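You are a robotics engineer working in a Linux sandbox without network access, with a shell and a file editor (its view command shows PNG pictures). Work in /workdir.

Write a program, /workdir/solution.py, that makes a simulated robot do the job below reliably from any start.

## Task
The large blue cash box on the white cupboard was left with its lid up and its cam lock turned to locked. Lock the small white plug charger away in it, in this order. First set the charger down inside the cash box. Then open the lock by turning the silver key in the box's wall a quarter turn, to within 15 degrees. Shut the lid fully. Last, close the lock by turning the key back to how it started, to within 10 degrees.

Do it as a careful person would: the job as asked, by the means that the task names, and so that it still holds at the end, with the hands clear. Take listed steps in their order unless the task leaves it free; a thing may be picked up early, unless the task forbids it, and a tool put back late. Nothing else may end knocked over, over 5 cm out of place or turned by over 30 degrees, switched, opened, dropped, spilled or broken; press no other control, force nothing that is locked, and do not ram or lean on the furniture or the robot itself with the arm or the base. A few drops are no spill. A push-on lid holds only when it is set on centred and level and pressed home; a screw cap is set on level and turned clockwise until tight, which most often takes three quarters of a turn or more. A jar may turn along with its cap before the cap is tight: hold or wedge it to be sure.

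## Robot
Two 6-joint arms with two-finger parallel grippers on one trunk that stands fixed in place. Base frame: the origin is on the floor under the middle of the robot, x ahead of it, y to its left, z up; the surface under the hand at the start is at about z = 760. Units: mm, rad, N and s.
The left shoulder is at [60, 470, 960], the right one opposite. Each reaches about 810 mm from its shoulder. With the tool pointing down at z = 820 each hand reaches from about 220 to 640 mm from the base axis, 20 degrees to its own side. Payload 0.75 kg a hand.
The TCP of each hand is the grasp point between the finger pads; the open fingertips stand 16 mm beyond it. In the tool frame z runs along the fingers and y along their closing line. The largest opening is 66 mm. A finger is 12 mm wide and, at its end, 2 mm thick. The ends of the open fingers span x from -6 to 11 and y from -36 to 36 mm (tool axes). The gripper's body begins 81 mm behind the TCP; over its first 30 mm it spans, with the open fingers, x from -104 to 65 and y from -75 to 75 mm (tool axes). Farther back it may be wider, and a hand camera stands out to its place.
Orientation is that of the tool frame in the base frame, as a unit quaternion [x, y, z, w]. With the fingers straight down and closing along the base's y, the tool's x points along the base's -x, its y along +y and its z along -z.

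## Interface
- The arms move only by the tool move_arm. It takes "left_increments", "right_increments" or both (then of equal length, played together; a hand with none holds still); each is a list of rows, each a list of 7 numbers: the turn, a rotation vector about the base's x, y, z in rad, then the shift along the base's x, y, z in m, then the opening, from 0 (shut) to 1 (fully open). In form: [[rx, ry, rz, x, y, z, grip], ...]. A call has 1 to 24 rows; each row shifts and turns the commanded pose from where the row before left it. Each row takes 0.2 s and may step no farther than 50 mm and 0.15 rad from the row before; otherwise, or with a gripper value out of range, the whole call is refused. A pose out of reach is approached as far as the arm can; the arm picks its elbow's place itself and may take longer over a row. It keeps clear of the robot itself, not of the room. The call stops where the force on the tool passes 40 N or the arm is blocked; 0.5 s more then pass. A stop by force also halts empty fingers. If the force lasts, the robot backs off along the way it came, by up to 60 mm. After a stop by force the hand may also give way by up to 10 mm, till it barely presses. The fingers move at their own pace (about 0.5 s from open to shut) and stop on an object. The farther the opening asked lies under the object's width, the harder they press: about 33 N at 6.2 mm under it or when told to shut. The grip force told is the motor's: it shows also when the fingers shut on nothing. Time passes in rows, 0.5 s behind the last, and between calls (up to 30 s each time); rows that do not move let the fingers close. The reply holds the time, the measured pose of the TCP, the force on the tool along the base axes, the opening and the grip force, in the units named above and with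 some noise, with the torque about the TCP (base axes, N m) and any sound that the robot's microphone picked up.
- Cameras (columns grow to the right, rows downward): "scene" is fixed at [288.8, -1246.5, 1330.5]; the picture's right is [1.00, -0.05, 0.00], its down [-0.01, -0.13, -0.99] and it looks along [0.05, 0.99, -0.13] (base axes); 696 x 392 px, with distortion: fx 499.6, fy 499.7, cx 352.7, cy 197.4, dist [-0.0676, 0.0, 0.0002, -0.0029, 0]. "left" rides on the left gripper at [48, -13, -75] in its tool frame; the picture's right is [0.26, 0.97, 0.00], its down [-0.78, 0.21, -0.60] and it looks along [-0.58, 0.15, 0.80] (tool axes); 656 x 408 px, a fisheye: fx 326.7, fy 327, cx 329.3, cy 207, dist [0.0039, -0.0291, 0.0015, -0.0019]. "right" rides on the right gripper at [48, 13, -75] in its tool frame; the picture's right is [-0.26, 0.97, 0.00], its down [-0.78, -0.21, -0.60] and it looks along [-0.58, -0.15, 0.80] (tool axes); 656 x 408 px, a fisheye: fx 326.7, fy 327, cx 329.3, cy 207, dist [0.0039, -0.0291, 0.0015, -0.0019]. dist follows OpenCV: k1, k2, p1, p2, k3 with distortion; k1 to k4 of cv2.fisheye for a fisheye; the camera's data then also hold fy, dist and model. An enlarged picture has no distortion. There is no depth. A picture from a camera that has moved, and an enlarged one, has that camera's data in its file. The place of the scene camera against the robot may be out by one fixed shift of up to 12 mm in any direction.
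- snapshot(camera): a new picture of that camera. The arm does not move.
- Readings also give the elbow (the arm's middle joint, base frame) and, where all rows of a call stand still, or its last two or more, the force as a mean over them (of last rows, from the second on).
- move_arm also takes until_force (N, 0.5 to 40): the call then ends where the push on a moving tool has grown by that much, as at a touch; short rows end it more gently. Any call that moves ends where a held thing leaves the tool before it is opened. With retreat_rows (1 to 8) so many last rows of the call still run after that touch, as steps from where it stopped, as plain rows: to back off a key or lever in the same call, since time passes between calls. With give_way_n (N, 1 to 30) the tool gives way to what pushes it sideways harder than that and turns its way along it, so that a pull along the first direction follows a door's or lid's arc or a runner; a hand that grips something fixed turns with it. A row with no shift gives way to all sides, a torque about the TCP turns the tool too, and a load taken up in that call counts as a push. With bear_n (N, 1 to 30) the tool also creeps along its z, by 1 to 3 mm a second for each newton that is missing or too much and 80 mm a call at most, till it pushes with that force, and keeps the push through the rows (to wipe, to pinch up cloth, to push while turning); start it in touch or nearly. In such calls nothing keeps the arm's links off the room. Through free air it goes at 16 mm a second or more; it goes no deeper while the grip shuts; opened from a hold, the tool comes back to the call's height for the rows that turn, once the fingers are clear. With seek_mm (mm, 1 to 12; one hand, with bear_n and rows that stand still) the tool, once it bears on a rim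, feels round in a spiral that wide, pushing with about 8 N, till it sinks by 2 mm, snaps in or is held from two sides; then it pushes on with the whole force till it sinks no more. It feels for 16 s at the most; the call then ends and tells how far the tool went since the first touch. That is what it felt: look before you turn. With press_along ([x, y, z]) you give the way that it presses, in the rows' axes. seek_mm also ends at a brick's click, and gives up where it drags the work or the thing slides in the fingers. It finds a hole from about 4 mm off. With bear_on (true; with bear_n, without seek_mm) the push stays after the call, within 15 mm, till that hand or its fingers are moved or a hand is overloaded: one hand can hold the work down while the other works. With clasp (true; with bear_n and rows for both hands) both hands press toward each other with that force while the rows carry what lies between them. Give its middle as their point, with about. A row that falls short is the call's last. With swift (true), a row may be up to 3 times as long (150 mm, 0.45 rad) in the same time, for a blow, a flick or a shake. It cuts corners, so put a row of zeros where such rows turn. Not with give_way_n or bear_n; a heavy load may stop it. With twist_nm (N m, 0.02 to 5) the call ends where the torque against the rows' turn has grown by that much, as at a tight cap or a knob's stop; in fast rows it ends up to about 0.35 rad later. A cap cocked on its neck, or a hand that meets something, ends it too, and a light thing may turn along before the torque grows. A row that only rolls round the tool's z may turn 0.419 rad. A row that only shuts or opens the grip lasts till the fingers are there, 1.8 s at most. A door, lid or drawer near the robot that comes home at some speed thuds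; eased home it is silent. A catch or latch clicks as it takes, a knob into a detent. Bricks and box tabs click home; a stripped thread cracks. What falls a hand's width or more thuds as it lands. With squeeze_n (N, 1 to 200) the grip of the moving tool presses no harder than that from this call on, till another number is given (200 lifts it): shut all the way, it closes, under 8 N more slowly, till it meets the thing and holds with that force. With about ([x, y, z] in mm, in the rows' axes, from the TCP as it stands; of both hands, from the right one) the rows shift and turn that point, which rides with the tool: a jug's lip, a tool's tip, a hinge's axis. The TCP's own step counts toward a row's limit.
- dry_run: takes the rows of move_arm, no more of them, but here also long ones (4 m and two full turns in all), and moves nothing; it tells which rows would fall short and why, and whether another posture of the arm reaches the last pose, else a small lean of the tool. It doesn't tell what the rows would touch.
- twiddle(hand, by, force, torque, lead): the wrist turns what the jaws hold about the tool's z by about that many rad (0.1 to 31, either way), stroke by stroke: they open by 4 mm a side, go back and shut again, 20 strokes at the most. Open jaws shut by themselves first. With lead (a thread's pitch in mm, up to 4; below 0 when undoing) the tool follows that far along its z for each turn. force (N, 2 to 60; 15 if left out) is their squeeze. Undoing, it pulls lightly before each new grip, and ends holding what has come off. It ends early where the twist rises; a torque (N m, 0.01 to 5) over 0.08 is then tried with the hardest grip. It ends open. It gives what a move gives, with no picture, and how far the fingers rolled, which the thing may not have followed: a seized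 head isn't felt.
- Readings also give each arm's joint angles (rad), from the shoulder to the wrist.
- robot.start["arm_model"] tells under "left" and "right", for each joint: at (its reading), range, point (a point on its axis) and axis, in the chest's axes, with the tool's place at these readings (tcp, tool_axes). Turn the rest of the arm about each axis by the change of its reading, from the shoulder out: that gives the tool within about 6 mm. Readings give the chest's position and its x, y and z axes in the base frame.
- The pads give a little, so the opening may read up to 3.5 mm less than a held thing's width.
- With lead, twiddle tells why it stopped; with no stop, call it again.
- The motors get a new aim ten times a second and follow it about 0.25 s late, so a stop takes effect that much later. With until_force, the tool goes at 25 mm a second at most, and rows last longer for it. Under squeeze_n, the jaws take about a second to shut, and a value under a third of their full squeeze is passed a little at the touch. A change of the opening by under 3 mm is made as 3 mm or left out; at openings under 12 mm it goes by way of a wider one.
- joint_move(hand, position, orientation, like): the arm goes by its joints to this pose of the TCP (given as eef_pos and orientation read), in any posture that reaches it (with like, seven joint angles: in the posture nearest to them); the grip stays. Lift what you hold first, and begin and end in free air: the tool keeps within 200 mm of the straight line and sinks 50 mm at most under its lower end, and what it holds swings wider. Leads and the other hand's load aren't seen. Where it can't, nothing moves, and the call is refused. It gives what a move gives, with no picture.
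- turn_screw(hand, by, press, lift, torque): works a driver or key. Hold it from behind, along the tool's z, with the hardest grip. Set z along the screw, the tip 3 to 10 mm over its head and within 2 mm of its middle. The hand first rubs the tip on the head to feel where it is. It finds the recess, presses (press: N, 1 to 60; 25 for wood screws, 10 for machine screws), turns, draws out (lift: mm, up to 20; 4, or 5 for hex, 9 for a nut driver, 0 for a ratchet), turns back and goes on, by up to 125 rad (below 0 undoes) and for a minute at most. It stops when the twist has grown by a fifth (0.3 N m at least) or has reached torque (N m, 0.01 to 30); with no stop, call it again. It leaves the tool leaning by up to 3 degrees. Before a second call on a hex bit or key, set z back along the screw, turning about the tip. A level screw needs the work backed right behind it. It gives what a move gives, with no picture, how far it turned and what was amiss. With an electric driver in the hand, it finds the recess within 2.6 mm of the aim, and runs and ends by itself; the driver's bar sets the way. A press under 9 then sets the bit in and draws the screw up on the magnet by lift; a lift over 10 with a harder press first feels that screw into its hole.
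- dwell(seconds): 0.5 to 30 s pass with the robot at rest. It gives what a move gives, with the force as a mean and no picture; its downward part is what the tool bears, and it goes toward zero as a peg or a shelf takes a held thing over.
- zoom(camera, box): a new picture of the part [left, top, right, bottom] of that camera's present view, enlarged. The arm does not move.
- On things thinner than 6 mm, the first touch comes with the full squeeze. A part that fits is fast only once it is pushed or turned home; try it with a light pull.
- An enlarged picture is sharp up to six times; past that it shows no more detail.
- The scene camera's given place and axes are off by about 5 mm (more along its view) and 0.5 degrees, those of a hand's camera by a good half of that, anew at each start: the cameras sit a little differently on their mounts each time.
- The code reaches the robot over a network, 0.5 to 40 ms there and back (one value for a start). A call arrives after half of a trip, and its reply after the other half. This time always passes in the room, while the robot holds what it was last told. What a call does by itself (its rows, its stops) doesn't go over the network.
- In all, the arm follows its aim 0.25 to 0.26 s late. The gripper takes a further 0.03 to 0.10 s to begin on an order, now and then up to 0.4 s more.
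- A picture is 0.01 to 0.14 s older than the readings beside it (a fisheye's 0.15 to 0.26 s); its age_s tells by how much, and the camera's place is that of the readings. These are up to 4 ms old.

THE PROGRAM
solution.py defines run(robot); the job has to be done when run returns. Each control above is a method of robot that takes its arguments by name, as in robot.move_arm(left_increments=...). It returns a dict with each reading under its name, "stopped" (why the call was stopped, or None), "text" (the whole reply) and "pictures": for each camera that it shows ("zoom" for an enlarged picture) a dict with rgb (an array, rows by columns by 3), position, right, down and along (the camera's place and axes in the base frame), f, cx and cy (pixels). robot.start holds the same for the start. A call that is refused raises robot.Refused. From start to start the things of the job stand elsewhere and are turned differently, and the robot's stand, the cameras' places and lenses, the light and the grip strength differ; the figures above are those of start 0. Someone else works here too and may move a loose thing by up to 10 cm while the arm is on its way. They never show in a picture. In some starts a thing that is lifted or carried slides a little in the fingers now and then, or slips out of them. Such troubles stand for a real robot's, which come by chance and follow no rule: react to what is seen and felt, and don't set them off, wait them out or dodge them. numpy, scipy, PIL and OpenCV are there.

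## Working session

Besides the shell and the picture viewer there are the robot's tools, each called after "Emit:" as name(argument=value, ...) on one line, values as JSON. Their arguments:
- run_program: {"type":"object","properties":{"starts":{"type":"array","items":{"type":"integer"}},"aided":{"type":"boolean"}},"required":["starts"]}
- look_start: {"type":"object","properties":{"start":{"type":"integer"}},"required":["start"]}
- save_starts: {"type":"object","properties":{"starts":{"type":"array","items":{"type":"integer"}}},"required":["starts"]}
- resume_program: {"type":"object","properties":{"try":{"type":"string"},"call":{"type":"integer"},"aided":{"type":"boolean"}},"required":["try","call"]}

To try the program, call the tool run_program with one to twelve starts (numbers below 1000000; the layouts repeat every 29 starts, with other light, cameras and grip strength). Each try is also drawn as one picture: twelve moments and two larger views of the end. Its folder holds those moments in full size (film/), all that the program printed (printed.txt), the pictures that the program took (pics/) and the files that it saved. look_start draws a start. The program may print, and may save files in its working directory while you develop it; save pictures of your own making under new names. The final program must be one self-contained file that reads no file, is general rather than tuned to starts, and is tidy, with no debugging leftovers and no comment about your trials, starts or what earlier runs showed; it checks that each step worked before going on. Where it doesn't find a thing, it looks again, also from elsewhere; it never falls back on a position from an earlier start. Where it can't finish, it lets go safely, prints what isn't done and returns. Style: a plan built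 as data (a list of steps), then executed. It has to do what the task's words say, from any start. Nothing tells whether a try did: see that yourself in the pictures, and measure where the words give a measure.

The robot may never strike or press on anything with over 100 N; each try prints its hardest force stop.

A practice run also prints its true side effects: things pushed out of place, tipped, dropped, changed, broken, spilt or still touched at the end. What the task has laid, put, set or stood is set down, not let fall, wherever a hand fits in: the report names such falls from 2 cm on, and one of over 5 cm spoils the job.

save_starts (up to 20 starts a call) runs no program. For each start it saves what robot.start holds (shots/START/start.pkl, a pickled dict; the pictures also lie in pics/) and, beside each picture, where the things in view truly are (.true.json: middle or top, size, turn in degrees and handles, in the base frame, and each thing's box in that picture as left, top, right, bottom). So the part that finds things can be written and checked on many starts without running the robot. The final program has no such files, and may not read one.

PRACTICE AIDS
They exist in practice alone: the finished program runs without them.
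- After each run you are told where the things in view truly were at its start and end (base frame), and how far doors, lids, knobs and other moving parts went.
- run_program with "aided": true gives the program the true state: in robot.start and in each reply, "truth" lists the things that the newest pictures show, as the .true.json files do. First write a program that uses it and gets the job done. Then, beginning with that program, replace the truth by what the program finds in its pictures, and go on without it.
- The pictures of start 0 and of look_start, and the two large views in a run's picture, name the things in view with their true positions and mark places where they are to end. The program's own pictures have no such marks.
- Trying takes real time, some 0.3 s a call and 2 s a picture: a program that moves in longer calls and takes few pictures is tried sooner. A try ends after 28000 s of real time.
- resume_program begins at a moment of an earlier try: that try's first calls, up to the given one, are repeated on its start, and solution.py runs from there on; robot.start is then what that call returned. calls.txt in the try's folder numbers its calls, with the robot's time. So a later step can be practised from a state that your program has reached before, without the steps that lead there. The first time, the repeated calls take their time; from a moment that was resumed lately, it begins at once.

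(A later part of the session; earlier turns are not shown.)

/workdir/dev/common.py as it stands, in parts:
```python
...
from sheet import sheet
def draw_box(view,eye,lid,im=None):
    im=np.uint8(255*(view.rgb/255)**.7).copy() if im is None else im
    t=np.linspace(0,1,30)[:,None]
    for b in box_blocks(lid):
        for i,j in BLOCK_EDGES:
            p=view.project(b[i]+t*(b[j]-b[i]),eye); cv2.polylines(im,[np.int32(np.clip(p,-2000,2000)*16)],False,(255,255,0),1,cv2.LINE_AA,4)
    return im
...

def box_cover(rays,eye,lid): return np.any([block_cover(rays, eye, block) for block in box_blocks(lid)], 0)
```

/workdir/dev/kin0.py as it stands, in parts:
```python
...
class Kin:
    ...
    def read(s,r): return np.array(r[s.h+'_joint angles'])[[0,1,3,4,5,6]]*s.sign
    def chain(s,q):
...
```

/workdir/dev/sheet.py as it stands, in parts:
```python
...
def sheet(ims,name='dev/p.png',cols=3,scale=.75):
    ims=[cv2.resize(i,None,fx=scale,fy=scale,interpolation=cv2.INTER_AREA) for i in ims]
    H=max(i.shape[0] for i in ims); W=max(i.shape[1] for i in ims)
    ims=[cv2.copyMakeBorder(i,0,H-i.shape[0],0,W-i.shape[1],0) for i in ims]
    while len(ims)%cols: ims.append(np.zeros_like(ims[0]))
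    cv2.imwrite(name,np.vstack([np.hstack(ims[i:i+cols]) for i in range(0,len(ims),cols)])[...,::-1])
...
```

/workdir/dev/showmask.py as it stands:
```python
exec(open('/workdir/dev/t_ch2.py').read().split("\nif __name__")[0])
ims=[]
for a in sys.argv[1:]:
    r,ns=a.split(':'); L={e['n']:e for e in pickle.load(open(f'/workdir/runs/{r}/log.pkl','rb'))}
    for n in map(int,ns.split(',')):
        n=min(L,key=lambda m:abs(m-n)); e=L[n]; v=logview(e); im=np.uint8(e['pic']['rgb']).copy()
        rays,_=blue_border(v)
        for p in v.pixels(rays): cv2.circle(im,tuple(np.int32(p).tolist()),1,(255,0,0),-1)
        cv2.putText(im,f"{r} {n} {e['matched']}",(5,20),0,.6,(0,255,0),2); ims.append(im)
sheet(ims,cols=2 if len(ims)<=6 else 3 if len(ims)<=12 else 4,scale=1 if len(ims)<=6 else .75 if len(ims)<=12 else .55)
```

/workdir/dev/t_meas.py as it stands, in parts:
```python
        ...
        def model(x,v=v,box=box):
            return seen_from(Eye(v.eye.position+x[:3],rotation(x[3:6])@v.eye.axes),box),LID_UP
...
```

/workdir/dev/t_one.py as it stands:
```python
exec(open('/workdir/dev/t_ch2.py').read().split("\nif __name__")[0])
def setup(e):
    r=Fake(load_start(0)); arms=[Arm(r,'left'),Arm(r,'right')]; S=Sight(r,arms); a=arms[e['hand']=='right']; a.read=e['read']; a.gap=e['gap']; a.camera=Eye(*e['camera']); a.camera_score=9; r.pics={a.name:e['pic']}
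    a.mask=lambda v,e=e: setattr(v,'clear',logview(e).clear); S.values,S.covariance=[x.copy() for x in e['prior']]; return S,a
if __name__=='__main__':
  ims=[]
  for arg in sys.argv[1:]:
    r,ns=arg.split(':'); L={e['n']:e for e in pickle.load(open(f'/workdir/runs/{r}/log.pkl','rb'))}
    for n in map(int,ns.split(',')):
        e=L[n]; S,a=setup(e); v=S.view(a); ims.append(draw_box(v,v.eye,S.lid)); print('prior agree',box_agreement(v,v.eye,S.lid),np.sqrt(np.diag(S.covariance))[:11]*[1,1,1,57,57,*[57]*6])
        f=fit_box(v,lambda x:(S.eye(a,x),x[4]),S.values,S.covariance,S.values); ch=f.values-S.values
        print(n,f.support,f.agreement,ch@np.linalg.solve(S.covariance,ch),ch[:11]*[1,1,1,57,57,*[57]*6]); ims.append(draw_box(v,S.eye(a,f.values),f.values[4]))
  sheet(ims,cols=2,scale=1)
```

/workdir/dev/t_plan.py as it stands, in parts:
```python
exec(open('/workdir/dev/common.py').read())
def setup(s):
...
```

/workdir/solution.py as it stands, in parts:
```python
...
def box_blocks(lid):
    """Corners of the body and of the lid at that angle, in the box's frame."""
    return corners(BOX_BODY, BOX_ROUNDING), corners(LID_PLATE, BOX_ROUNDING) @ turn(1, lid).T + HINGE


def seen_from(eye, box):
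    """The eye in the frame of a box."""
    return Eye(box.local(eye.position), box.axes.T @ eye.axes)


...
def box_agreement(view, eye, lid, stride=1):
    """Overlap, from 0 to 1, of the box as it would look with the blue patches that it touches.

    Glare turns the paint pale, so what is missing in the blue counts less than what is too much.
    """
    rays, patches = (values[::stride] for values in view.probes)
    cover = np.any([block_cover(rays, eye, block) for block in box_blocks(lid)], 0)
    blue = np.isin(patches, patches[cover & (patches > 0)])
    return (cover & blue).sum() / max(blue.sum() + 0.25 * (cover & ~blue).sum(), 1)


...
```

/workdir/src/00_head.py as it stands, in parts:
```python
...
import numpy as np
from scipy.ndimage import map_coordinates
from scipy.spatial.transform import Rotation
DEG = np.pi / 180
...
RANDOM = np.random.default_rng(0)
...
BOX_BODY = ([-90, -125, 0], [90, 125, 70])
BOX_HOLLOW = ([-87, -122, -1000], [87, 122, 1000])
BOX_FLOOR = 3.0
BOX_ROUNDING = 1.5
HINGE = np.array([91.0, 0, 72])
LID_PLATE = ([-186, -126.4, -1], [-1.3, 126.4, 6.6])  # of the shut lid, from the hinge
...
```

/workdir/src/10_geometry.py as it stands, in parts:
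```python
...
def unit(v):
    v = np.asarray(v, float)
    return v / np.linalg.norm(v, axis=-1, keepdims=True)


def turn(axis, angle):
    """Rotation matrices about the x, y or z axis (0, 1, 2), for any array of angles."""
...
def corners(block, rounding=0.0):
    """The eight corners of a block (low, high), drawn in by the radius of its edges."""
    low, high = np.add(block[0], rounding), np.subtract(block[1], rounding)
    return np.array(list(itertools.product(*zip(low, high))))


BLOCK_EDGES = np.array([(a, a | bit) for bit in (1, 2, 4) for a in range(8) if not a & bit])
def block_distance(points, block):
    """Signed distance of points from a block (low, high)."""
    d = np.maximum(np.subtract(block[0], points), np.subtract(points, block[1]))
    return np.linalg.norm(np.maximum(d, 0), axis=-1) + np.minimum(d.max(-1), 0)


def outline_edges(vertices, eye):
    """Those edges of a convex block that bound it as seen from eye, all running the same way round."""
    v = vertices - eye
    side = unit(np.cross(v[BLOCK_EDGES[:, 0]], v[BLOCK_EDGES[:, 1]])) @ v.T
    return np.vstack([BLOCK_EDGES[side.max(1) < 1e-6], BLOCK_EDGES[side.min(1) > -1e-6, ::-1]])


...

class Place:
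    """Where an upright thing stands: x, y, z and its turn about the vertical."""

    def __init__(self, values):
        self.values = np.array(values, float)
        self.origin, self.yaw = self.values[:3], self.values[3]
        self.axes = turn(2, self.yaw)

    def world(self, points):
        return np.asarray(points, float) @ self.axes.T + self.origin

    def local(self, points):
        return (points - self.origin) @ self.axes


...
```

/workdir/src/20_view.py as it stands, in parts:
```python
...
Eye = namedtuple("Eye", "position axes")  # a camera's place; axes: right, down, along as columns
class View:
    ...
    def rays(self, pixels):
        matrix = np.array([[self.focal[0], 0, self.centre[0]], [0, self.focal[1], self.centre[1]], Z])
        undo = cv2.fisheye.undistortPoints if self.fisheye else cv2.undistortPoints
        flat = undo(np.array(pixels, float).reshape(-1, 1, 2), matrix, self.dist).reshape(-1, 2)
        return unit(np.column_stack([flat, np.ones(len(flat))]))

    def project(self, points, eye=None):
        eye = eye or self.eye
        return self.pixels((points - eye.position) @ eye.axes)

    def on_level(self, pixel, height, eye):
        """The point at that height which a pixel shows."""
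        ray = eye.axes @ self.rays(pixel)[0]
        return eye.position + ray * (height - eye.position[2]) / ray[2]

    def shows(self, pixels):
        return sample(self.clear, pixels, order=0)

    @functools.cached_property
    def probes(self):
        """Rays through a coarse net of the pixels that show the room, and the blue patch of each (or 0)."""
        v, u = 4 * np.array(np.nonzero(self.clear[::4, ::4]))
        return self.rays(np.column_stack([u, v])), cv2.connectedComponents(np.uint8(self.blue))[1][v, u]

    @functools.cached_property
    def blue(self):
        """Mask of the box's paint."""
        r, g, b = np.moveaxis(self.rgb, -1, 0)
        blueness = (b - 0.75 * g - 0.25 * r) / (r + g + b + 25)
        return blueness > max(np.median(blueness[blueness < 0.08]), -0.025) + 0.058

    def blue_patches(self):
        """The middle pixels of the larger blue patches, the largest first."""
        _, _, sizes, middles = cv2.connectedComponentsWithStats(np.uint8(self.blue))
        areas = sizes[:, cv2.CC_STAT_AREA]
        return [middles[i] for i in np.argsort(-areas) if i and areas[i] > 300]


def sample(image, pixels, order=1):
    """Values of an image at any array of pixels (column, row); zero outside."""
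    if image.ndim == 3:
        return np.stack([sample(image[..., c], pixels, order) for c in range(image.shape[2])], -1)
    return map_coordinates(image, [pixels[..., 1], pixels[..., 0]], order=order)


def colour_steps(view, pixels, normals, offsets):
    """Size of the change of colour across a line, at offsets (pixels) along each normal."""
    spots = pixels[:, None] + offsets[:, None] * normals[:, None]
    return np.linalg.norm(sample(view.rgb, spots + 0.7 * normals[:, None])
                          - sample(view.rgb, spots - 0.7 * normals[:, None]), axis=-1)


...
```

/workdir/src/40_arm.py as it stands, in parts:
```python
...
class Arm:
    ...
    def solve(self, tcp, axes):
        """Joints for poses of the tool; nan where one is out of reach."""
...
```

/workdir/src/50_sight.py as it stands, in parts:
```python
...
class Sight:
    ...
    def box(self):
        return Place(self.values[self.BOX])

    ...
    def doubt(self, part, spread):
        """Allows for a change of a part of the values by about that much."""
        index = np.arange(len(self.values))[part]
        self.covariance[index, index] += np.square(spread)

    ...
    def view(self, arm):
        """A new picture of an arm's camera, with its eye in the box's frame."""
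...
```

Emit:
run_program(starts=[8,3,18,19,22,26,27,12], aided=true)

```text
start 8: the program ran to its end; ended at 252 s after 142 calls; force stops 0; side effects: none; picture: runs/019_start8/film.png
truly, at the start (base frame, mm): plug charger middle [555.0, -168.0, 907.0], turned -62.0 degrees; cash box key middle [596.0, 140.0, 948.0], turned to -0.0 degrees (shut 0.0, open 90.0); cash box lid middle [652.0, 315.0, 1060.0], turned to 85.0 degrees (shut 0.0, open 105.0)
truly, at the end (base frame, mm): plug charger middle [611.0, 258.0, 911.0], turned -150.0 degrees; cash box top [638.0, 250.0, 898.0], turned -15.0 degrees; cash box key middle [611.0, 146.0, 948.0], turned to 20.8 degrees (shut 0.0, open 90.0); cash box lid middle [667.0, 355.0, 1056.0], turned to 105.0 degrees (shut 0.0, open 105.0)
truly, parts that move: cash box key turns from 0 (shut) to 90 (open) degrees: -0 at the start, -0 to 20.9 on the way, 20.8 at the end; cash box lid turns from 0 (shut) to 105 (open) degrees: 85 at the start, 85 to 105 on the way, 105 at the end; ink pad lid turns from 0 (shut) to 115 (open) degrees: 110 at the start, 110 to 110 on the way, 110 at the end; postal scale tare button slides from 0 (shut) to 2 (open) mm: -0 at the start, -0 to -0 on the way, -0 at the end; packing cupboard door turns from 0 (shut) to 108 (open) degrees: 0 at the start, 0 to 0 on the way, 0 at the end
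  ch 21l r200 s0.20 [-1.  1. -0.] -5;  ch 26r r200 s0.38 [-1.  2. -0.] 3;  ch 28r r100 s0.55 [-2.  2. -0.] 3;
 move r 3.3+7.4 lean 48 tilt -15 skew 0;  tr 30 s0.41 d5;  tr 32 s0.43 d1;  gap 34 36.7;
 move l 1.9+1.0 lean 24 tilt -10 skew 0;  tr 47 s0.52 d7;  tr 49 s0.46 d1;  gap 51 36.5;  tr 61 s0.67 d5;  gap 71 8.2;  STOP call 72 stopped in row 12 (left hand): the held thing left the tool; the commanded pose is now the measured one
open the lock: the left arm was stopped (stopped in row 12 (left hand): the held thing left the tool; the commanded pose is now the measured one)
open the lock: the key does not stand as it was seen
open the lock: the left hand could not be lined up with the box
  STOP call 124 stopped in row 3 (left hand): the held thing left the tool; the commanded pose is now the measured one
open the lock: the left arm was stopped (stopped in row 3 (left hand): the held thing left the tool; the commanded pose is now the measured one)
  STOP call 137 stopped in row 3 (left hand): the held thing left the tool; the commanded pose is now the measured one
open the lock: the left arm was stopped (stopped in row 3 (left hand): the held thing left the tool; the commanded pose is now the measured one)
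open_lock False n 140 t 246 key 21 lid 105.4 [true box [636. 242.] 75.0 lid 105.0 key 20.8]
Not done: open the lock; shut the lid; close the lock; take the hands clear
unmatched []

start 3: the program ran to its end; ended at 143 s after 59 calls; force stops 0; side effects: none; picture: runs/019_start3/film.png
truly, at the start (base frame, mm): plug charger middle [508.0, -140.0, 907.0], turned -64.0 degrees; cash box top [562.0, 149.0, 898.0], turned -89.0 degrees; cash box key middle [455.0, 147.0, 948.0], turned to 0.0 degrees (shut 0.0, open 90.0); cash box lid middle [639.0, 151.0, 1060.0], turned to 85.0 degrees (shut 0.0, open 105.0)
truly, at the end (base frame, mm): plug charger middle [535.0, -199.0, 907.0], turned -64.0 degrees; cash box top [562.0, 149.0, 898.0], turned -89.0 degrees; cash box key middle [455.0, 147.0, 948.0], turned to 0.0 degrees (shut 0.0, open 90.0); cash box lid middle [671.0, 152.0, 1056.0], turned to 105.0 degrees (shut 0.0, open 105.0)
truly, parts that move: cash box key turns from 0 (shut) to 90 (open) degrees: 0 at the start, 0 to 0 on the way, 0 at the end; cash box lid turns from 0 (shut) to 105 (open) degrees: 85 at the start, 85 to 105 on the way, 105 at the end; ink pad lid turns from 0 (shut) to 115 (open) degrees: 110 at the start, 110 to 110 on the way, 110 at the end
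  ch 21l r200 s0.23 [176. 138.  -0.] 65;  ch 24r r200 s0.53 [-2. -1. -0.] 1;  ch 26r r100 s0.55 [-0. -2. -0.] 1;
 move l 4.8+1.6 lean 48 tilt 10 skew 0;  tr 30? s0.20 d24;set the charger down in the box: the charger is not where it was seen
  ch 35r r200 s0.59 [-1. -3. -0.] 3;  ch 37r r100 s0.54 [-0. -3. -0.] 1;set the charger down in the box: no hand can move the charger
set the charger down in the box: no hand can move the charger
set the charger down in the box: no hand can move the charger
set the charger down in the box: no hand can move the charger
set the charger down in the box: no hand can move the charger
set the charger down in the box: no hand can move the charger
set the charger down in the box: no hand can move the charger
set the charger down in the box: no hand can move the charger
set the charger down in the box: no hand can move the charger
stow_charger False n 57 t 137 key 0 lid 104.7 [true box [554. 149.] 1.3 lid 105.0 key 0.0]
Not done: set the charger down in the box; have the key within reach; open the lock; shut the lid; close the lock; take the hands clear
unmatched [(30, 'stow_ch')]

start 18: the program ran to its end; ended at 183 s after 84 calls; force stops 0; side effects: none; picture: runs/019_start18/film.png
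truly, at the start (base frame, mm): plug charger middle [539.0, 8.0, 907.0], turned -73.0 degrees; cash box key middle [465.0, 178.0, 948.0], turned to 0.0 degrees (shut 0.0, open 90.0); cash box lid middle [619.0, 280.0, 1060.0], turned to 85.0 degrees (shut 0.0, open 105.0); cash box middle [547.0, 232.0, 930.0], turned -56.0 degrees
truly, at the end (base frame, mm): cash box key middle [462.0, 184.0, 948.0], turned to 0.0 degrees (shut 0.0, open 90.0); cash box lid middle [544.0, 236.0, 969.0], turned to -0.0 degrees (shut 0.0, open 105.0); cash box middle [545.0, 236.0, 930.0], turned -58.0 degrees
truly, parts that move: cash box key turns from 0 (shut) to 90 (open) degrees: 0 at the start, 0 to 90 on the way, 0 at the end; cash box lid turns from 0 (shut) to 105 (open) degrees: 85 at the start, -0 to 105 on the way, -0 at the end; packing cupboard door turns from 0 (shut) to 108 (open) degrees: 0 at the start, 0 to 0 on the way, 0 at the end
  ch 21l r200 s0.69 [-1.  0. -0.] 0;  ch 23l r100 s0.63 [ 0. -3. -0.] -2;
 move l 2.3+1.0 lean 24 tilt 5 skew 0;  tr 26 s0.43 d7;  tr 28 s0.39 d6;  gap 30 36.0;  tr 40 s0.74 d4;  gap 48 2.0;open_lock True n 53 t 112 key 89 lid 105.0 [true box [548. 235.] 32.8 lid 105.0 key 90.0]
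  gap 77 5.8;close_lock True n 82 t 176 key 1 lid -0.1 [true box [547. 236.] 31.7 lid -0.0 key 0.0]
The charger is locked away.
unmatched [(63, 'shut_li')]

start 19: the program ran to its end; ended at 224 s after 110 calls; force stops 0; side effects: none; picture: runs/019_start19/film.png
truly, at the start (base frame, mm): plug charger middle [518.0, -124.0, 907.0], turned -36.0 degrees; cash box key middle [412.0, 248.0, 948.0], turned to -0.0 degrees (shut 0.0, open 90.0); cash box lid middle [594.0, 219.0, 1060.0], turned to 85.0 degrees (shut 0.0, open 105.0); cash box middle [509.0, 232.0, 930.0], turned -99.0 degrees
truly, at the end (base frame, mm): cash box key middle [408.0, 246.0, 948.0], turned to 0.0 degrees (shut 0.0, open 90.0); cash box lid middle [504.0, 231.0, 969.0], turned to -0.0 degrees (shut 0.0, open 105.0); cash box middle [504.0, 231.0, 930.0], turned -99.0 degrees
truly, parts that move: cash box key turns from 0 (shut) to 90 (open) degrees: -0 at the start, -0 to 90 on the way, 0 at the end; cash box lid turns from 0 (shut) to 105 (open) degrees: 85 at the start, -0 to 105 on the way, -0 at the end; ink pad lid turns from 0 (shut) to 115 (open) degrees: 110 at the start, 110 to 110 on the way, 110 at the end; packing cupboard door turns from 0 (shut) to 108 (open) degrees: 0 at the start, 0 to 0 on the way, 0 at the end
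  ch 20l r200 s0.31 [ 2. -3. -0.] 3;  ch 22l r100 s0.39 [ 2. -3. -0.] 5;
 move l 4.3+1.6 lean 48 tilt -10 skew 0;  tr 24? s0.50 d4;  tr 26? s0.41 d4;  gap 28 36.8;  tr 37 s0.60 d6;  gap 52 2.1;open_lock True n 57 t 114 key 90 lid 104.7 [true box [508. 232.] -9.5 lid 105.0 key 90.0]
  STOP call 59 stopped in row 6 (left hand): the arm was blocked (upper arm on something outside); the commanded pose is now the measured one
shut the lid: the left arm was stopped (stopped in row 6 (left hand): the arm was blocked (upper arm on something outside); the commanded pose is now the measured one)
close the lock: the left hand could not be lined up with the box
  gap 102 6.2;close_lock True n 107 t 214 key 2 lid -0.2 [true box [506. 231.] -8.6 lid -0.0 key 0.0]
The charger is locked away.
unmatched [(24, 'stow_ch'), (26, 'stow_ch'), (42, 'open_lo'), (44, 'open_lo'), (63, 'shut_li'), (65, 'shut_li'), (81, 'close_l'), (83, 'close_l'), (85, 'close_l'), (87, 'close_l'), (89, 'close_l')]

start 22: the program ran to its end; ended at 305 s after 163 calls; force stops 0; side effects: none; picture: runs/019_start22/film.png
truly, at the start (base frame, mm): plug charger middle [495.0, 14.0, 907.0], turned 34.0 degrees; cash box key middle [383.0, 305.0, 948.0], turned to 0.0 degrees (shut 0.0, open 90.0); cash box lid middle [559.0, 251.0, 1060.0], turned to 85.0 degrees (shut 0.0, open 105.0); cash box middle [477.0, 276.0, 930.0], turned -107.0 degrees
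truly, at the end (base frame, mm): cash box key middle [384.0, 301.0, 945.0], turned to 90.0 degrees (shut 0.0, open 90.0); cash box lid middle [477.0, 276.0, 969.0], turned to -0.0 degrees (shut 0.0, open 105.0); cash box middle [478.0, 276.0, 930.0], turned -107.0 degrees
truly, parts that move: cash box key turns from 0 (shut) to 90 (open) degrees: 0 at the start, 0 to 90 on the way, 90 at the end; cash box lid turns from 0 (shut) to 105 (open) degrees: 85 at the start, -0 to 105 on the way, -0 at the end; packing cupboard door turns from 0 (shut) to 108 (open) degrees: 0 at the start, 0 to 0 on the way, 0 at the end
  ch 19l r200 s0.57 [ 2. -4. -0.] 2;  ch 21l r100 s0.55 [ 2. -4. -0.] 2;
 move l 2.4+0.8 lean 12 tilt -15 skew 0;  tr 23 s0.57 d2;  tr 25? s0.51 d3;  gap 27 37.8;  tr 37 s0.44 d1;  gap 53 2.3;open_lock True n 58 t 114 key 88 lid 105.8 [true box [479. 275.] -17.3 lid 105.0 key 90.0]
close the lock: the left hand could not be lined up with the box
close the lock: the left hand could not be lined up with the box
close the lock: the left hand could not be lined up with the box
close the lock: the left hand could not be lined up with the box
close the lock: the left hand could not be lined up with the box
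close_lock False n 161 t 300 key 88 lid 0.1 [true box [480. 275.] -16.6 lid -0.0 key 90.0]
Not done: close the lock; take the hands clear
unmatched [(25, 'stow_ch'), (41, 'open_lo'), (43, 'open_lo'), (45, 'open_lo'), (71, 'shut_li'), (79, 'close_l'), (81, 'close_l'), (83, 'close_l'), (85, 'close_l'), (87, 'close_l'), (89, 'close_l'), (96, 'close_l'), (98, 'close_l'), (100, 'close_l'), (102, 'close_l'), (104, 'close_l'), (106, 'close_l'), (113, 'close_l'), (115, 'close_l'), (117, 'close_l'), (119, 'close_l'), (121, 'close_l'), (123, 'close_l'), (130, 'close_l'), (132, 'close_l'), (134, 'close_l'), (136, 'close_l'), (138, 'close_l'), (140, 'close_l'), (149, 'close_l'), (151, 'close_l'), (153, 'close_l'), (155, 'close_l'), (157, 'close_l')]

start 26: the program ran to its end; ended at 209 s after 90 calls; force stops 0; side effects: none; picture: runs/019_start26/film.png
truly, at the start (base frame, mm): plug charger middle [409.0, -102.0, 907.0], turned 118.0 degrees; cash box top [518.0, 180.0, 898.0], turned -90.0 degrees; cash box key middle [411.0, 180.0, 948.0], turned to 0.0 degrees (shut 0.0, open 90.0); cash box lid middle [595.0, 180.0, 1060.0], turned to 85.0 degrees (shut 0.0, open 105.0); cash box middle [509.0, 180.0, 930.0], turned -90.0 degrees
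truly, at the end (base frame, mm): cash box key middle [410.0, 180.0, 948.0], turned to 0.0 degrees (shut 0.0, open 90.0); cash box lid middle [507.0, 180.0, 969.0], turned to -0.0 degrees (shut 0.0, open 105.0); cash box middle [508.0, 180.0, 930.0], turned -90.0 degrees
truly, parts that move: cash box key turns from 0 (shut) to 90 (open) degrees: 0 at the start, 0 to 90 on the way, 0 at the end; cash box lid turns from 0 (shut) to 105 (open) degrees: 85 at the start, -0 to 105 on the way, -0 at the end; packing cupboard door turns from 0 (shut) to 108 (open) degrees: 0 at the start, 0 to 0 on the way, 0 at the end; ink pad lid turns from 0 (shut) to 115 (open) degrees: 110 at the start, 110 to 110 on the way, 110 at the end
  ch 20l r200 s0.22 [-117.  118.   -0.] -50;  ch 24r r200 s0.54 [-2. -3. -0.] -2;  ch 26r r100 s0.34 [ 0. -5. -0.] -6;
 move l 2.0+1.3 lean 36 tilt 0 skew 0;  tr 30? s0.41 d3;  tr 32? s0.44 d2;  gap 34 34.9;  tr 44 s0.61 d7;  gap 54 2.1;open_lock True n 59 t 126 key 91 lid 105.3 [true box [510. 179.] 0.3 lid 105.0 key 90.0]
  gap 82 5.7;close_lock True n 87 t 200 key 1 lid -0.1 [true box [509. 180.] 0.0 lid -0.0 key 0.0]
The charger is locked away.
unmatched [(30, 'stow_ch'), (32, 'stow_ch'), (64, 'shut_li')]

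start 27: the program ran to its end; ended at 201 s after 93 calls; force stops 0; side effects: none; picture: runs/019_start27/film.png
truly, at the start (base frame, mm): plug charger middle [551.0, -56.0, 907.0], turned 138.0 degrees; cash box key middle [439.0, 194.0, 948.0], turned to -0.0 degrees (shut 0.0, open 90.0); cash box lid middle [623.0, 183.0, 1060.0], turned to 85.0 degrees (shut 0.0, open 105.0); cash box middle [537.0, 188.0, 930.0], turned -94.0 degrees
truly, at the end (base frame, mm): cash box key middle [439.0, 195.0, 948.0], turned to 0.2 degrees (shut 0.0, open 90.0); cash box lid middle [535.0, 188.0, 969.0], turned to -0.0 degrees (shut 0.0, open 105.0); cash box middle [536.0, 188.0, 930.0], turned -94.0 degrees
truly, parts that move: cash box key turns from 0 (shut) to 90 (open) degrees: -0 at the start, -0 to 89.4 on the way, 0.2 at the end; cash box lid turns from 0 (shut) to 105 (open) degrees: 85 at the start, -0 to 105 on the way, -0 at the end; ink pad lid turns from 0 (shut) to 115 (open) degrees: 110 at the start, 110 to 110 on the way, 110 at the end; packing cupboard door turns from 0 (shut) to 108 (open) degrees: 0 at the start, 0 to 0 on the way, 0 at the end
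  ch 20l r200 s0.25 [ 2. -3. -0.] -7;  ch 24r r200 s0.28 [ 5. -2. -0.] -9;  ch 27l r200 s0.38 [ 2. -4. -0.] 4;  ch 29l r100 s0.39 [ 3. -3. -0.] -8;
 move l 3.3+1.7 lean 48 tilt 5 skew 0;  tr 32? s0.38 d4;  tr 34 s0.40 d11;  gap 36 36.0;  tr 45 s0.76 d3;  gap 54 2.0;open_lock True n 59 t 121 key 89 lid 104.9 [true box [538. 187.] -3.2 lid 105.0 key 88.4]
  gap 85 5.8;close_lock True n 90 t 191 key 1 lid -0.1 [true box [537. 188.] -3.8 lid -0.0 key 0.2]
The charger is locked away.
unmatched [(32, 'stow_ch'), (63, 'shut_li'), (65, 'shut_li'), (73, 'shut_li')]

start 12: the program ran to its end; ended at 224 s after 110 calls; force stops 0; side effects: none; picture: runs/019_start12/film.png
truly, at the start (base frame, mm): plug charger middle [480.0, -72.0, 907.0], turned -42.0 degrees; cash box key middle [471.0, 300.0, 948.0], turned to 0.0 degrees (shut 0.0, open 90.0); cash box lid middle [637.0, 220.0, 1060.0], turned to 85.0 degrees (shut 0.0, open 105.0); cash box middle [559.0, 258.0, 930.0], turned -116.0 degrees
truly, at the end (base frame, mm): cash box key middle [471.0, 298.0, 948.0], turned to 1.9 degrees (shut 0.0, open 90.0); cash box lid middle [559.0, 257.0, 969.0], turned to -0.0 degrees (shut 0.0, open 105.0); cash box middle [559.0, 257.0, 930.0], turned -115.0 degrees
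truly, parts that move: cash box key turns from 0 (shut) to 90 (open) degrees: 0 at the start, 0 to 90 on the way, 1.9 at the end; cash box lid turns from 0 (shut) to 105 (open) degrees: 85 at the start, -0 to 105 on the way, -0 at the end; ink pad lid turns from 0 (shut) to 115 (open) degrees: 110 at the start, 110 to 110 on the way, 110 at the end
tip the lid back to its stop: the left hand could not be lined up with the box
  ch 34l r200 s0.40 [ 2. -2. -0.] 5;  ch 36l r100 s0.41 [ 1. -2. -0.] 0;
 move l 1.8+1.5 lean 36 tilt 0 skew 0;  tr 38? s0.13 d13;set the charger down in the box: the charger is not where it was seen
  ch 43r? r200 s0.42 [ 5.  4. -0.] 2;  ch 45r r100 s0.44 [ 1. -2. -0.] 2;
 move l 3.3+1.7 lean 48 tilt -5 skew 0;  tr 49? s0.40 d13;  tr 51? s0.42 d7;  gap 53 35.8;  tr 64 s0.67 d9;  gap 74 3.7;open_lock True n 79 t 156 key 90 lid 105.3 [true box [562. 256.] -25.9 lid 105.0 key 90.0]
  gap 102 5.8;close_lock True n 107 t 214 key 3 lid -0.1 [true box [560. 256.] -24.9 lid -0.0 key 1.9]
The charger is locked away.
unmatched [(11, 'tip_lid'), (13, 'tip_lid'), (15, 'tip_lid'), (17, 'tip_lid'), (19, 'tip_lid'), (21, 'tip_lid'), (38, 'stow_ch'), (43, 'stow_ch'), (49, 'stow_ch'), (51, 'stow_ch'), (91, 'shut_li')]
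```

```bash
cd /workdir && python3 dev/showmask.py 019_start22:41,71,79,96 019_start19:42,63,81 019_start12:11,91 019_start27:63,73 019_start18:63
```

```text
(no output)
```

View /workdir/dev/p.png

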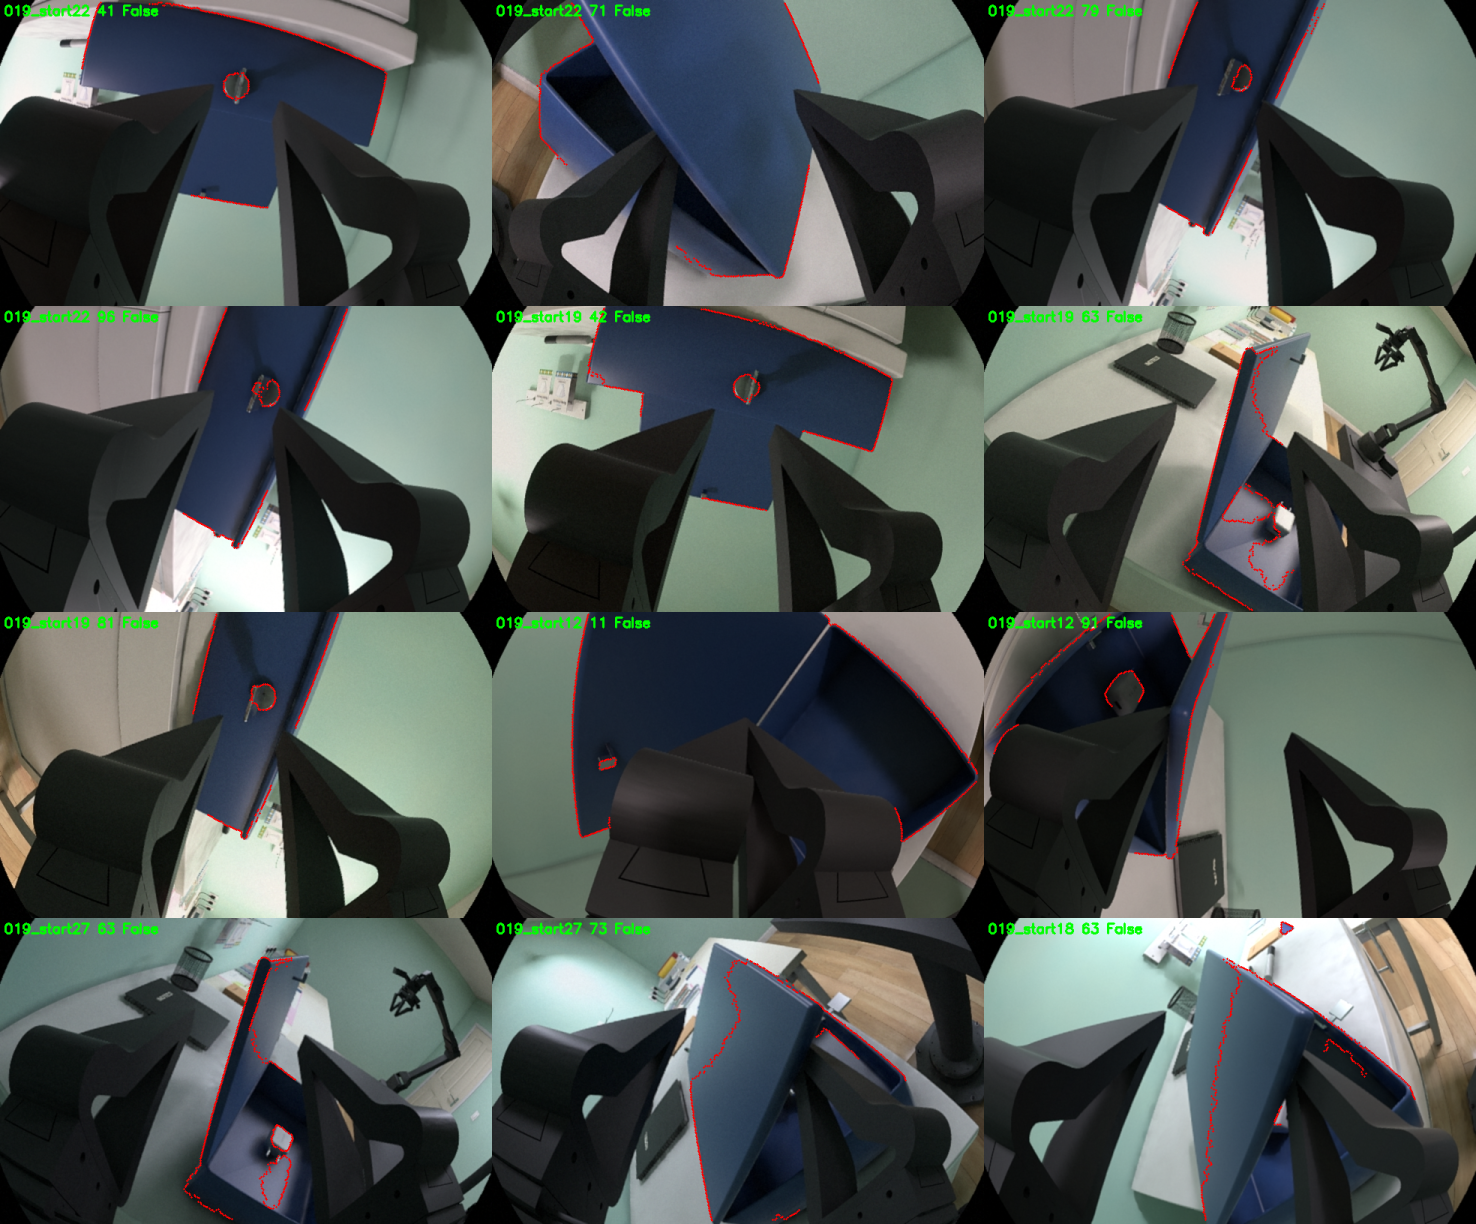

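```bash
cd /workdir && rm -rf src_old2 && cp -r src src_old2 && cat > src/30_box.py <<'E'


# ---------------------------------------------------------------- the box in a picture

BoxFit = namedtuple("BoxFit", "values covariance score support agreement")
Lines = namedtuple("Lines", "edge pixels normals bounding lengths blur slopes")
P = dict(gain=4.0, internal=0.5, floor=0.1, sat=0.03, starts=100, px=0.7, mm=0.5, cap=40, pol=0.02)


def in_box(points):
    return block_distance(points, BOX_HOLLOW) < 0


def seen_from(eye, box):
    """The eye in the frame of a box."""
    return Eye(box.local(eye.position), box.axes.T @ eye.axes)


def box_range(eye, lid, rays):
    """How far rays from the eye, all in the box's frame, go till they meet the box; infinite where they miss it."""
    return np.minimum(block_range(eye.position, rays, BOX_BODY),
                      block_range((eye.position - HINGE) @ turn(1, lid), rays @ turn(1, lid), LID_PLATE))


def box_agreement(view, eye, lid, stride=1):
    """Overlap, from 0 to 1, of the box as it would look with the blue patches that it touches.

    Glare turns the paint pale, so what is missing in the blue counts less than what is too much.
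    """
    rays, patches = (values[::stride] for values in view.probes)
    cover = box_range(eye, lid, rays @ eye.axes.T) < np.inf
    blue = np.isin(patches, patches[cover & (patches > 0)])
    return (cover & blue).sum() / max(blue.sum() + 0.25 * (cover & ~blue).sum(), 1)


def edge_pieces(block):
    """Both ends of short pieces of a block's edges, and the number of the edge that each belongs to."""
    ends = corners(block)[BLOCK_EDGES]
    chains = [np.linspace(a, b, 2 + int(np.linalg.norm(b - a) / 5)) for a, b in ends]
    pieces = [np.stack([chain[:-1], chain[1:]], 1) for chain in chains]
    return np.vstack(pieces), np.repeat(np.arange(len(ends)), [len(each) for each in pieces])


(BODY_PIECES, BODY_EDGE), (LID_PIECES, LID_EDGE) = edge_pieces(BOX_BODY), edge_pieces(LID_PLATE)


def box_lines(view, model, values, nudges):
    """The pieces of the box's edges that are in sight, and how they shift across themselves with the values."""
    def pieces(lid):
        return np.vstack([BODY_PIECES, LID_PIECES @ turn(1, lid).T + HINGE])

    eye, lid = model(values)
    ends = view.project(pieces(lid), eye)
    ways, pixels, along = pieces(lid).mean(1) - eye.position, ends.mean(1), ends[:, 1] - ends[:, 0]
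    distances = np.linalg.norm(ways, axis=1)
    seen = np.flatnonzero(view.shows(pixels) & (box_range(eye, lid, unit(ways)) > distances - 1))
    pixels, normals = pixels[seen], unit(along[seen, ::-1] * [-1, 1] + 1e-9)
    blur = np.hypot(P['px'], P['mm'] * view.focal[0] / distances[seen])
    behind, ahead = (box_range(eye, lid, view.rays(pixels + side * normals) @ eye.axes.T) == np.inf for side in (-1, 1))
    normals[behind] *= -1
    moved = [view.project(pieces(lid)[seen], eye).mean(1) for eye, lid in map(model, values + nudges)]
    slopes = ((np.array(moved) - pixels) * normals).sum(2).T / nudges.sum(1)
    edge = np.r_[BODY_EDGE, LID_EDGE + 12][seen]
    return Lines(edge, pixels, normals, behind | ahead, np.linalg.norm(along[seen], axis=1), blur, slopes)


def line_evidence(view, lines, offsets):
    """How much the picture looks like each piece of edge at the offsets across it, from 0 to 1."""
    normals = lines.normals[:, None]
    spots = lines.pixels[:, None] + offsets[:, None] * normals
    gradient = sample(view.gradient, spots).reshape(*spots.shape, 3)
    step = np.linalg.norm((gradient * normals[..., None]).sum(2), axis=2)
    evidence = step / (step + P['sat']) * (step / (np.linalg.norm(gradient, axis=(2, 3)) + 1e-6)) ** 8
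    evidence *= step == maximum_filter1d(step, 5)
    inner, outer = (sample(view.blueness, spots + side * normals) for side in (-2.5, 2.5))
    leaves_paint = np.clip((inner - outer) / P['pol'], 0, 1) * (outer < 0)
    return view.shows(spots) * evidence * np.where(lines.bounding[:, None], leaves_paint, np.maximum(inner, outer) > 0)


def fit_box(view, model, prior, covariance, guess):
    """Fits the box's edges to the picture's, from many beginnings about a guess.

    model(values) gives the eye in the box's frame and the lid's angle; prior and covariance are
    what is known of the values. Support is the length in pixels of the outline that is confirmed.
    """
    stiffness, nudges = np.linalg.inv(covariance), np.diag(np.sqrt(np.diag(covariance))) * 1e-3
    values = np.array(guess, float)
    for reach, count in ((60, P['starts']), (12, 10), (6, 1)):
        lines = box_lines(view, model, values, nudges)
        if len(lines.edge) < 5:
            return BoxFit(prior, covariance, -np.inf, 0, 0)
        offsets, slopes = np.arange(-reach, reach + 0.1, 0.5), lines.slopes
        evidence = line_evidence(view, lines, offsets)
        shares = lines.lengths / (np.bincount(lines.edge, lines.lengths)[lines.edge] + P['cap'])
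        shares *= np.where(lines.bounding, 1, P['internal'])
        near = np.linalg.inv(stiffness + slopes.T * shares @ slopes / (shares.sum() * (reach / 6) ** 2))
        changes = RANDOM.multivariate_normal(0 * values, near, count) * (np.arange(count) > 0)[:, None]
        for width in np.geomspace(reach / 6, 1, 10):
            bell = np.exp(-0.5 * ((offsets[:, None] - offsets) / width) ** 2)
            at = np.clip(np.rint(2 * (changes @ slopes.T + reach)).astype(int), 0, len(offsets) - 1)
            mass, moment = ((evidence * each @ bell)[np.arange(len(slopes)), at] for each in (1, offsets))
            precision = 3 * shares / np.maximum(lines.blur, width) ** 2 / (mass + P['floor'])
            information = stiffness + slopes.T * (precision * mass)[:, None] @ slopes
            changes = np.linalg.solve(information, (precision * moment @ slopes + stiffness @ (prior - values))[..., None])[..., 0]
        departures = values + changes - prior
        scores = P['gain'] * np.minimum(mass, 1) @ shares - 0.5 * (departures @ stiffness * departures).sum(1)
        winner = scores.argmax()
        values += changes[winner]
    support = (mass[winner] > 0.2) @ (lines.lengths * lines.bounding)
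    return BoxFit(values, np.linalg.inv(information[winner]), scores[winner], support, box_agreement(view, *model(values)))
E
python3 - <<'E'
p='/workdir/src/10_geometry.py'; s=open(p).read()
old=s[s.index("def outline_edges"):s.index("class Place")]
new='''def block_range(origin, rays, block):
    """How far rays from a point go till they meet a block (low, high); infinite where they miss it."""
    walls = np.subtract(block, origin)[:, None] / (rays + 1e-12)
    enter, leave = walls.min(0).max(1), walls.max(0).min(1)
    return np.where(leave > np.maximum(enter, 0), enter, np.inf)


'''
s=s.replace(old,new); open(p,'w').write(s)
p='/workdir/src/00_head.py'; s=open(p).read()
s=s.replace("import map_coordinates","import map_coordinates, maximum_filter1d").replace("BOX_ROUNDING = 1.5\n",""); open(p,'w').write(s)
p='/workdir/src/20_view.py'; s=open(p).read()
s=s[:s.index("\n\ndef colour_steps")]
old=s[s.index("    @functools.cached_property\n    def blue(self)"):s.index("    def blue_patches")]
new='''    @functools.cached_property
    def blueness(self):
        """Positive on the box's paint."""
        r, g, b = np.moveaxis(self.rgb, -1, 0)
        blueness = (b - 0.75 * g - 0.25 * r) / (r + g + b + 25)
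        return blueness - max(np.median(blueness[blueness < 0.08]), -0.025) - 0.058

    @property
    def blue(self):
        return self.blueness > 0

    @functools.cached_property
    def gradient(self):
        """The relative change of each colour to the right, then downward."""
        return np.dstack(np.gradient(np.log(self.rgb + 20), axis=(1, 0)))

'''
s=s.replace(old,new)
s=s.replace('''        flat = undo(np.array(pixels, float).reshape(-1, 1, 2), matrix, self.dist).reshape(-1, 2)
''','''        flat = undo(np.vstack([pixels, self.centre])[:, None], matrix, self.dist)[:-1, 0]
''')
open(p,'w').write(s)
p='/workdir/dev/common.py'; s=open(p).read()
s=s.replace("def draw_box","def box_blocks(lid): return corners(BOX_BODY),corners(LID_PLATE)@turn(1,lid).T+HINGE\ndef draw_box",1)
s=s[:s.index("\ndef box_cover")]
s+='''
def draw_lines(view,eye,lid,im=None):
    im=np.uint8(255*(view.rgb/255)**.8).copy() if im is None else im
    L=box_lines(view,lambda v:(eye,lid),np.zeros(1),np.ones((1,1)))
    for p,b in zip(L.pixels,L.bounding): cv2.circle(im,tuple(np.int32(p*16).tolist()),20,(255,0,0) if b else (255,255,0),-1,cv2.LINE_AA,4)
    return im
'''
open(p,'w').write(s)
E
cat > dev/t_two.py <<'E'
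exec(open('/workdir/dev/t_one.py').read().split("\nif __name__")[0])
ims=[]
for arg in sys.argv[1:]:
    r,ns=arg.split(':'); L={e['n']:e for e in pickle.load(open(f'/workdir/runs/{r}/log.pkl','rb'))}
    for n in map(int,ns.split(',')):
        e=L[n]; S,a=setup(e); v=S.view(a); S.doubt(S.JOINTS[a.name],.008); t0=time.time()
        f=fit_box(v,lambda x:(S.eye(a,x),x[4]),S.values,S.covariance,S.values); ch=f.values-S.values
        print(r,n,f"sc {f.score:.1f} sup {f.support:.0f} ag {f.agreement:.2f} mah {ch@np.linalg.solve(S.covariance,ch):.0f} lid {f.values[4]/DEG:.1f}/{e['T']['cash box lid']['now']} t {time.time()-t0:.2f}",S.eye(a,f.values).position-v.eye.position); ims.append(draw_lines(v,S.eye(a,f.values),f.values[4]))
sheet(ims,cols=3,scale=.75)
E
python3 dev/t_two.py 019_start22:41,71,79 019_start19:63 019_start12:11,91 019_start27:63,73 019_start18:63 018_start14:83,80 018_start5:37
```

```text
019_start22 41 sc 3.4 sup 213 ag 0.98 mah 4 lid 105.6/105.0 t 0.05 [-4.17 -0.61 -4.37]
019_start22 71 sc 7.0 sup 327 ag 0.95 mah 2 lid 30.1/18.9 t 0.06 [ 0.13  0.23 -8.05]
019_start22 79 sc 10.2 sup 403 ag 0.98 mah 1 lid -0.4/-0.0 t 0.06 [-1.8   0.55  0.38]
019_start19 63 sc 11.4 sup 591 ag 0.88 mah 4 lid 104.3/105.0 t 0.10 [ 0.61  3.68 -0.3 ]
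019_start12 11 sc 7.5 sup 629 ag 0.99 mah 4 lid 84.4/85.0 t 0.06 [ 2.69 -2.44  1.57]
019_start12 91 sc 11.7 sup 591 ag 0.94 mah 5 lid 29.2/29.2 t 0.08 [-2.58 -1.59  0.56]
019_start27 63 sc 9.3 sup 573 ag 0.92 mah 5 lid 104.7/105.0 t 0.09 [1.72 3.93 4.1 ]
019_start27 73 sc 11.8 sup 669 ag 0.95 mah 4 lid 26.8/26.9 t 0.09 [-1.22  3.44 -0.86]
019_start18 63 sc 10.6 sup 575 ag 0.91 mah 2 lid 28.6/28.6 t 0.08 [-0.9   2.39  0.07]
018_start14 83 sc 17.3 sup 686 ag 0.98 mah 1 lid 0.1/-0.0 t 0.08 [-2.73 -1.02  1.39]
018_start14 80 sc 10.3 sup 599 ag 0.71 mah 2 lid 29.2/29.3 t 0.08 [-0.35  0.18  0.27]
018_start5 37 sc 8.3 sup 556 ag 1.00 mah 1 lid 105.0/105.0 t 0.04 [-0.09 -2.17 -3.01]
```

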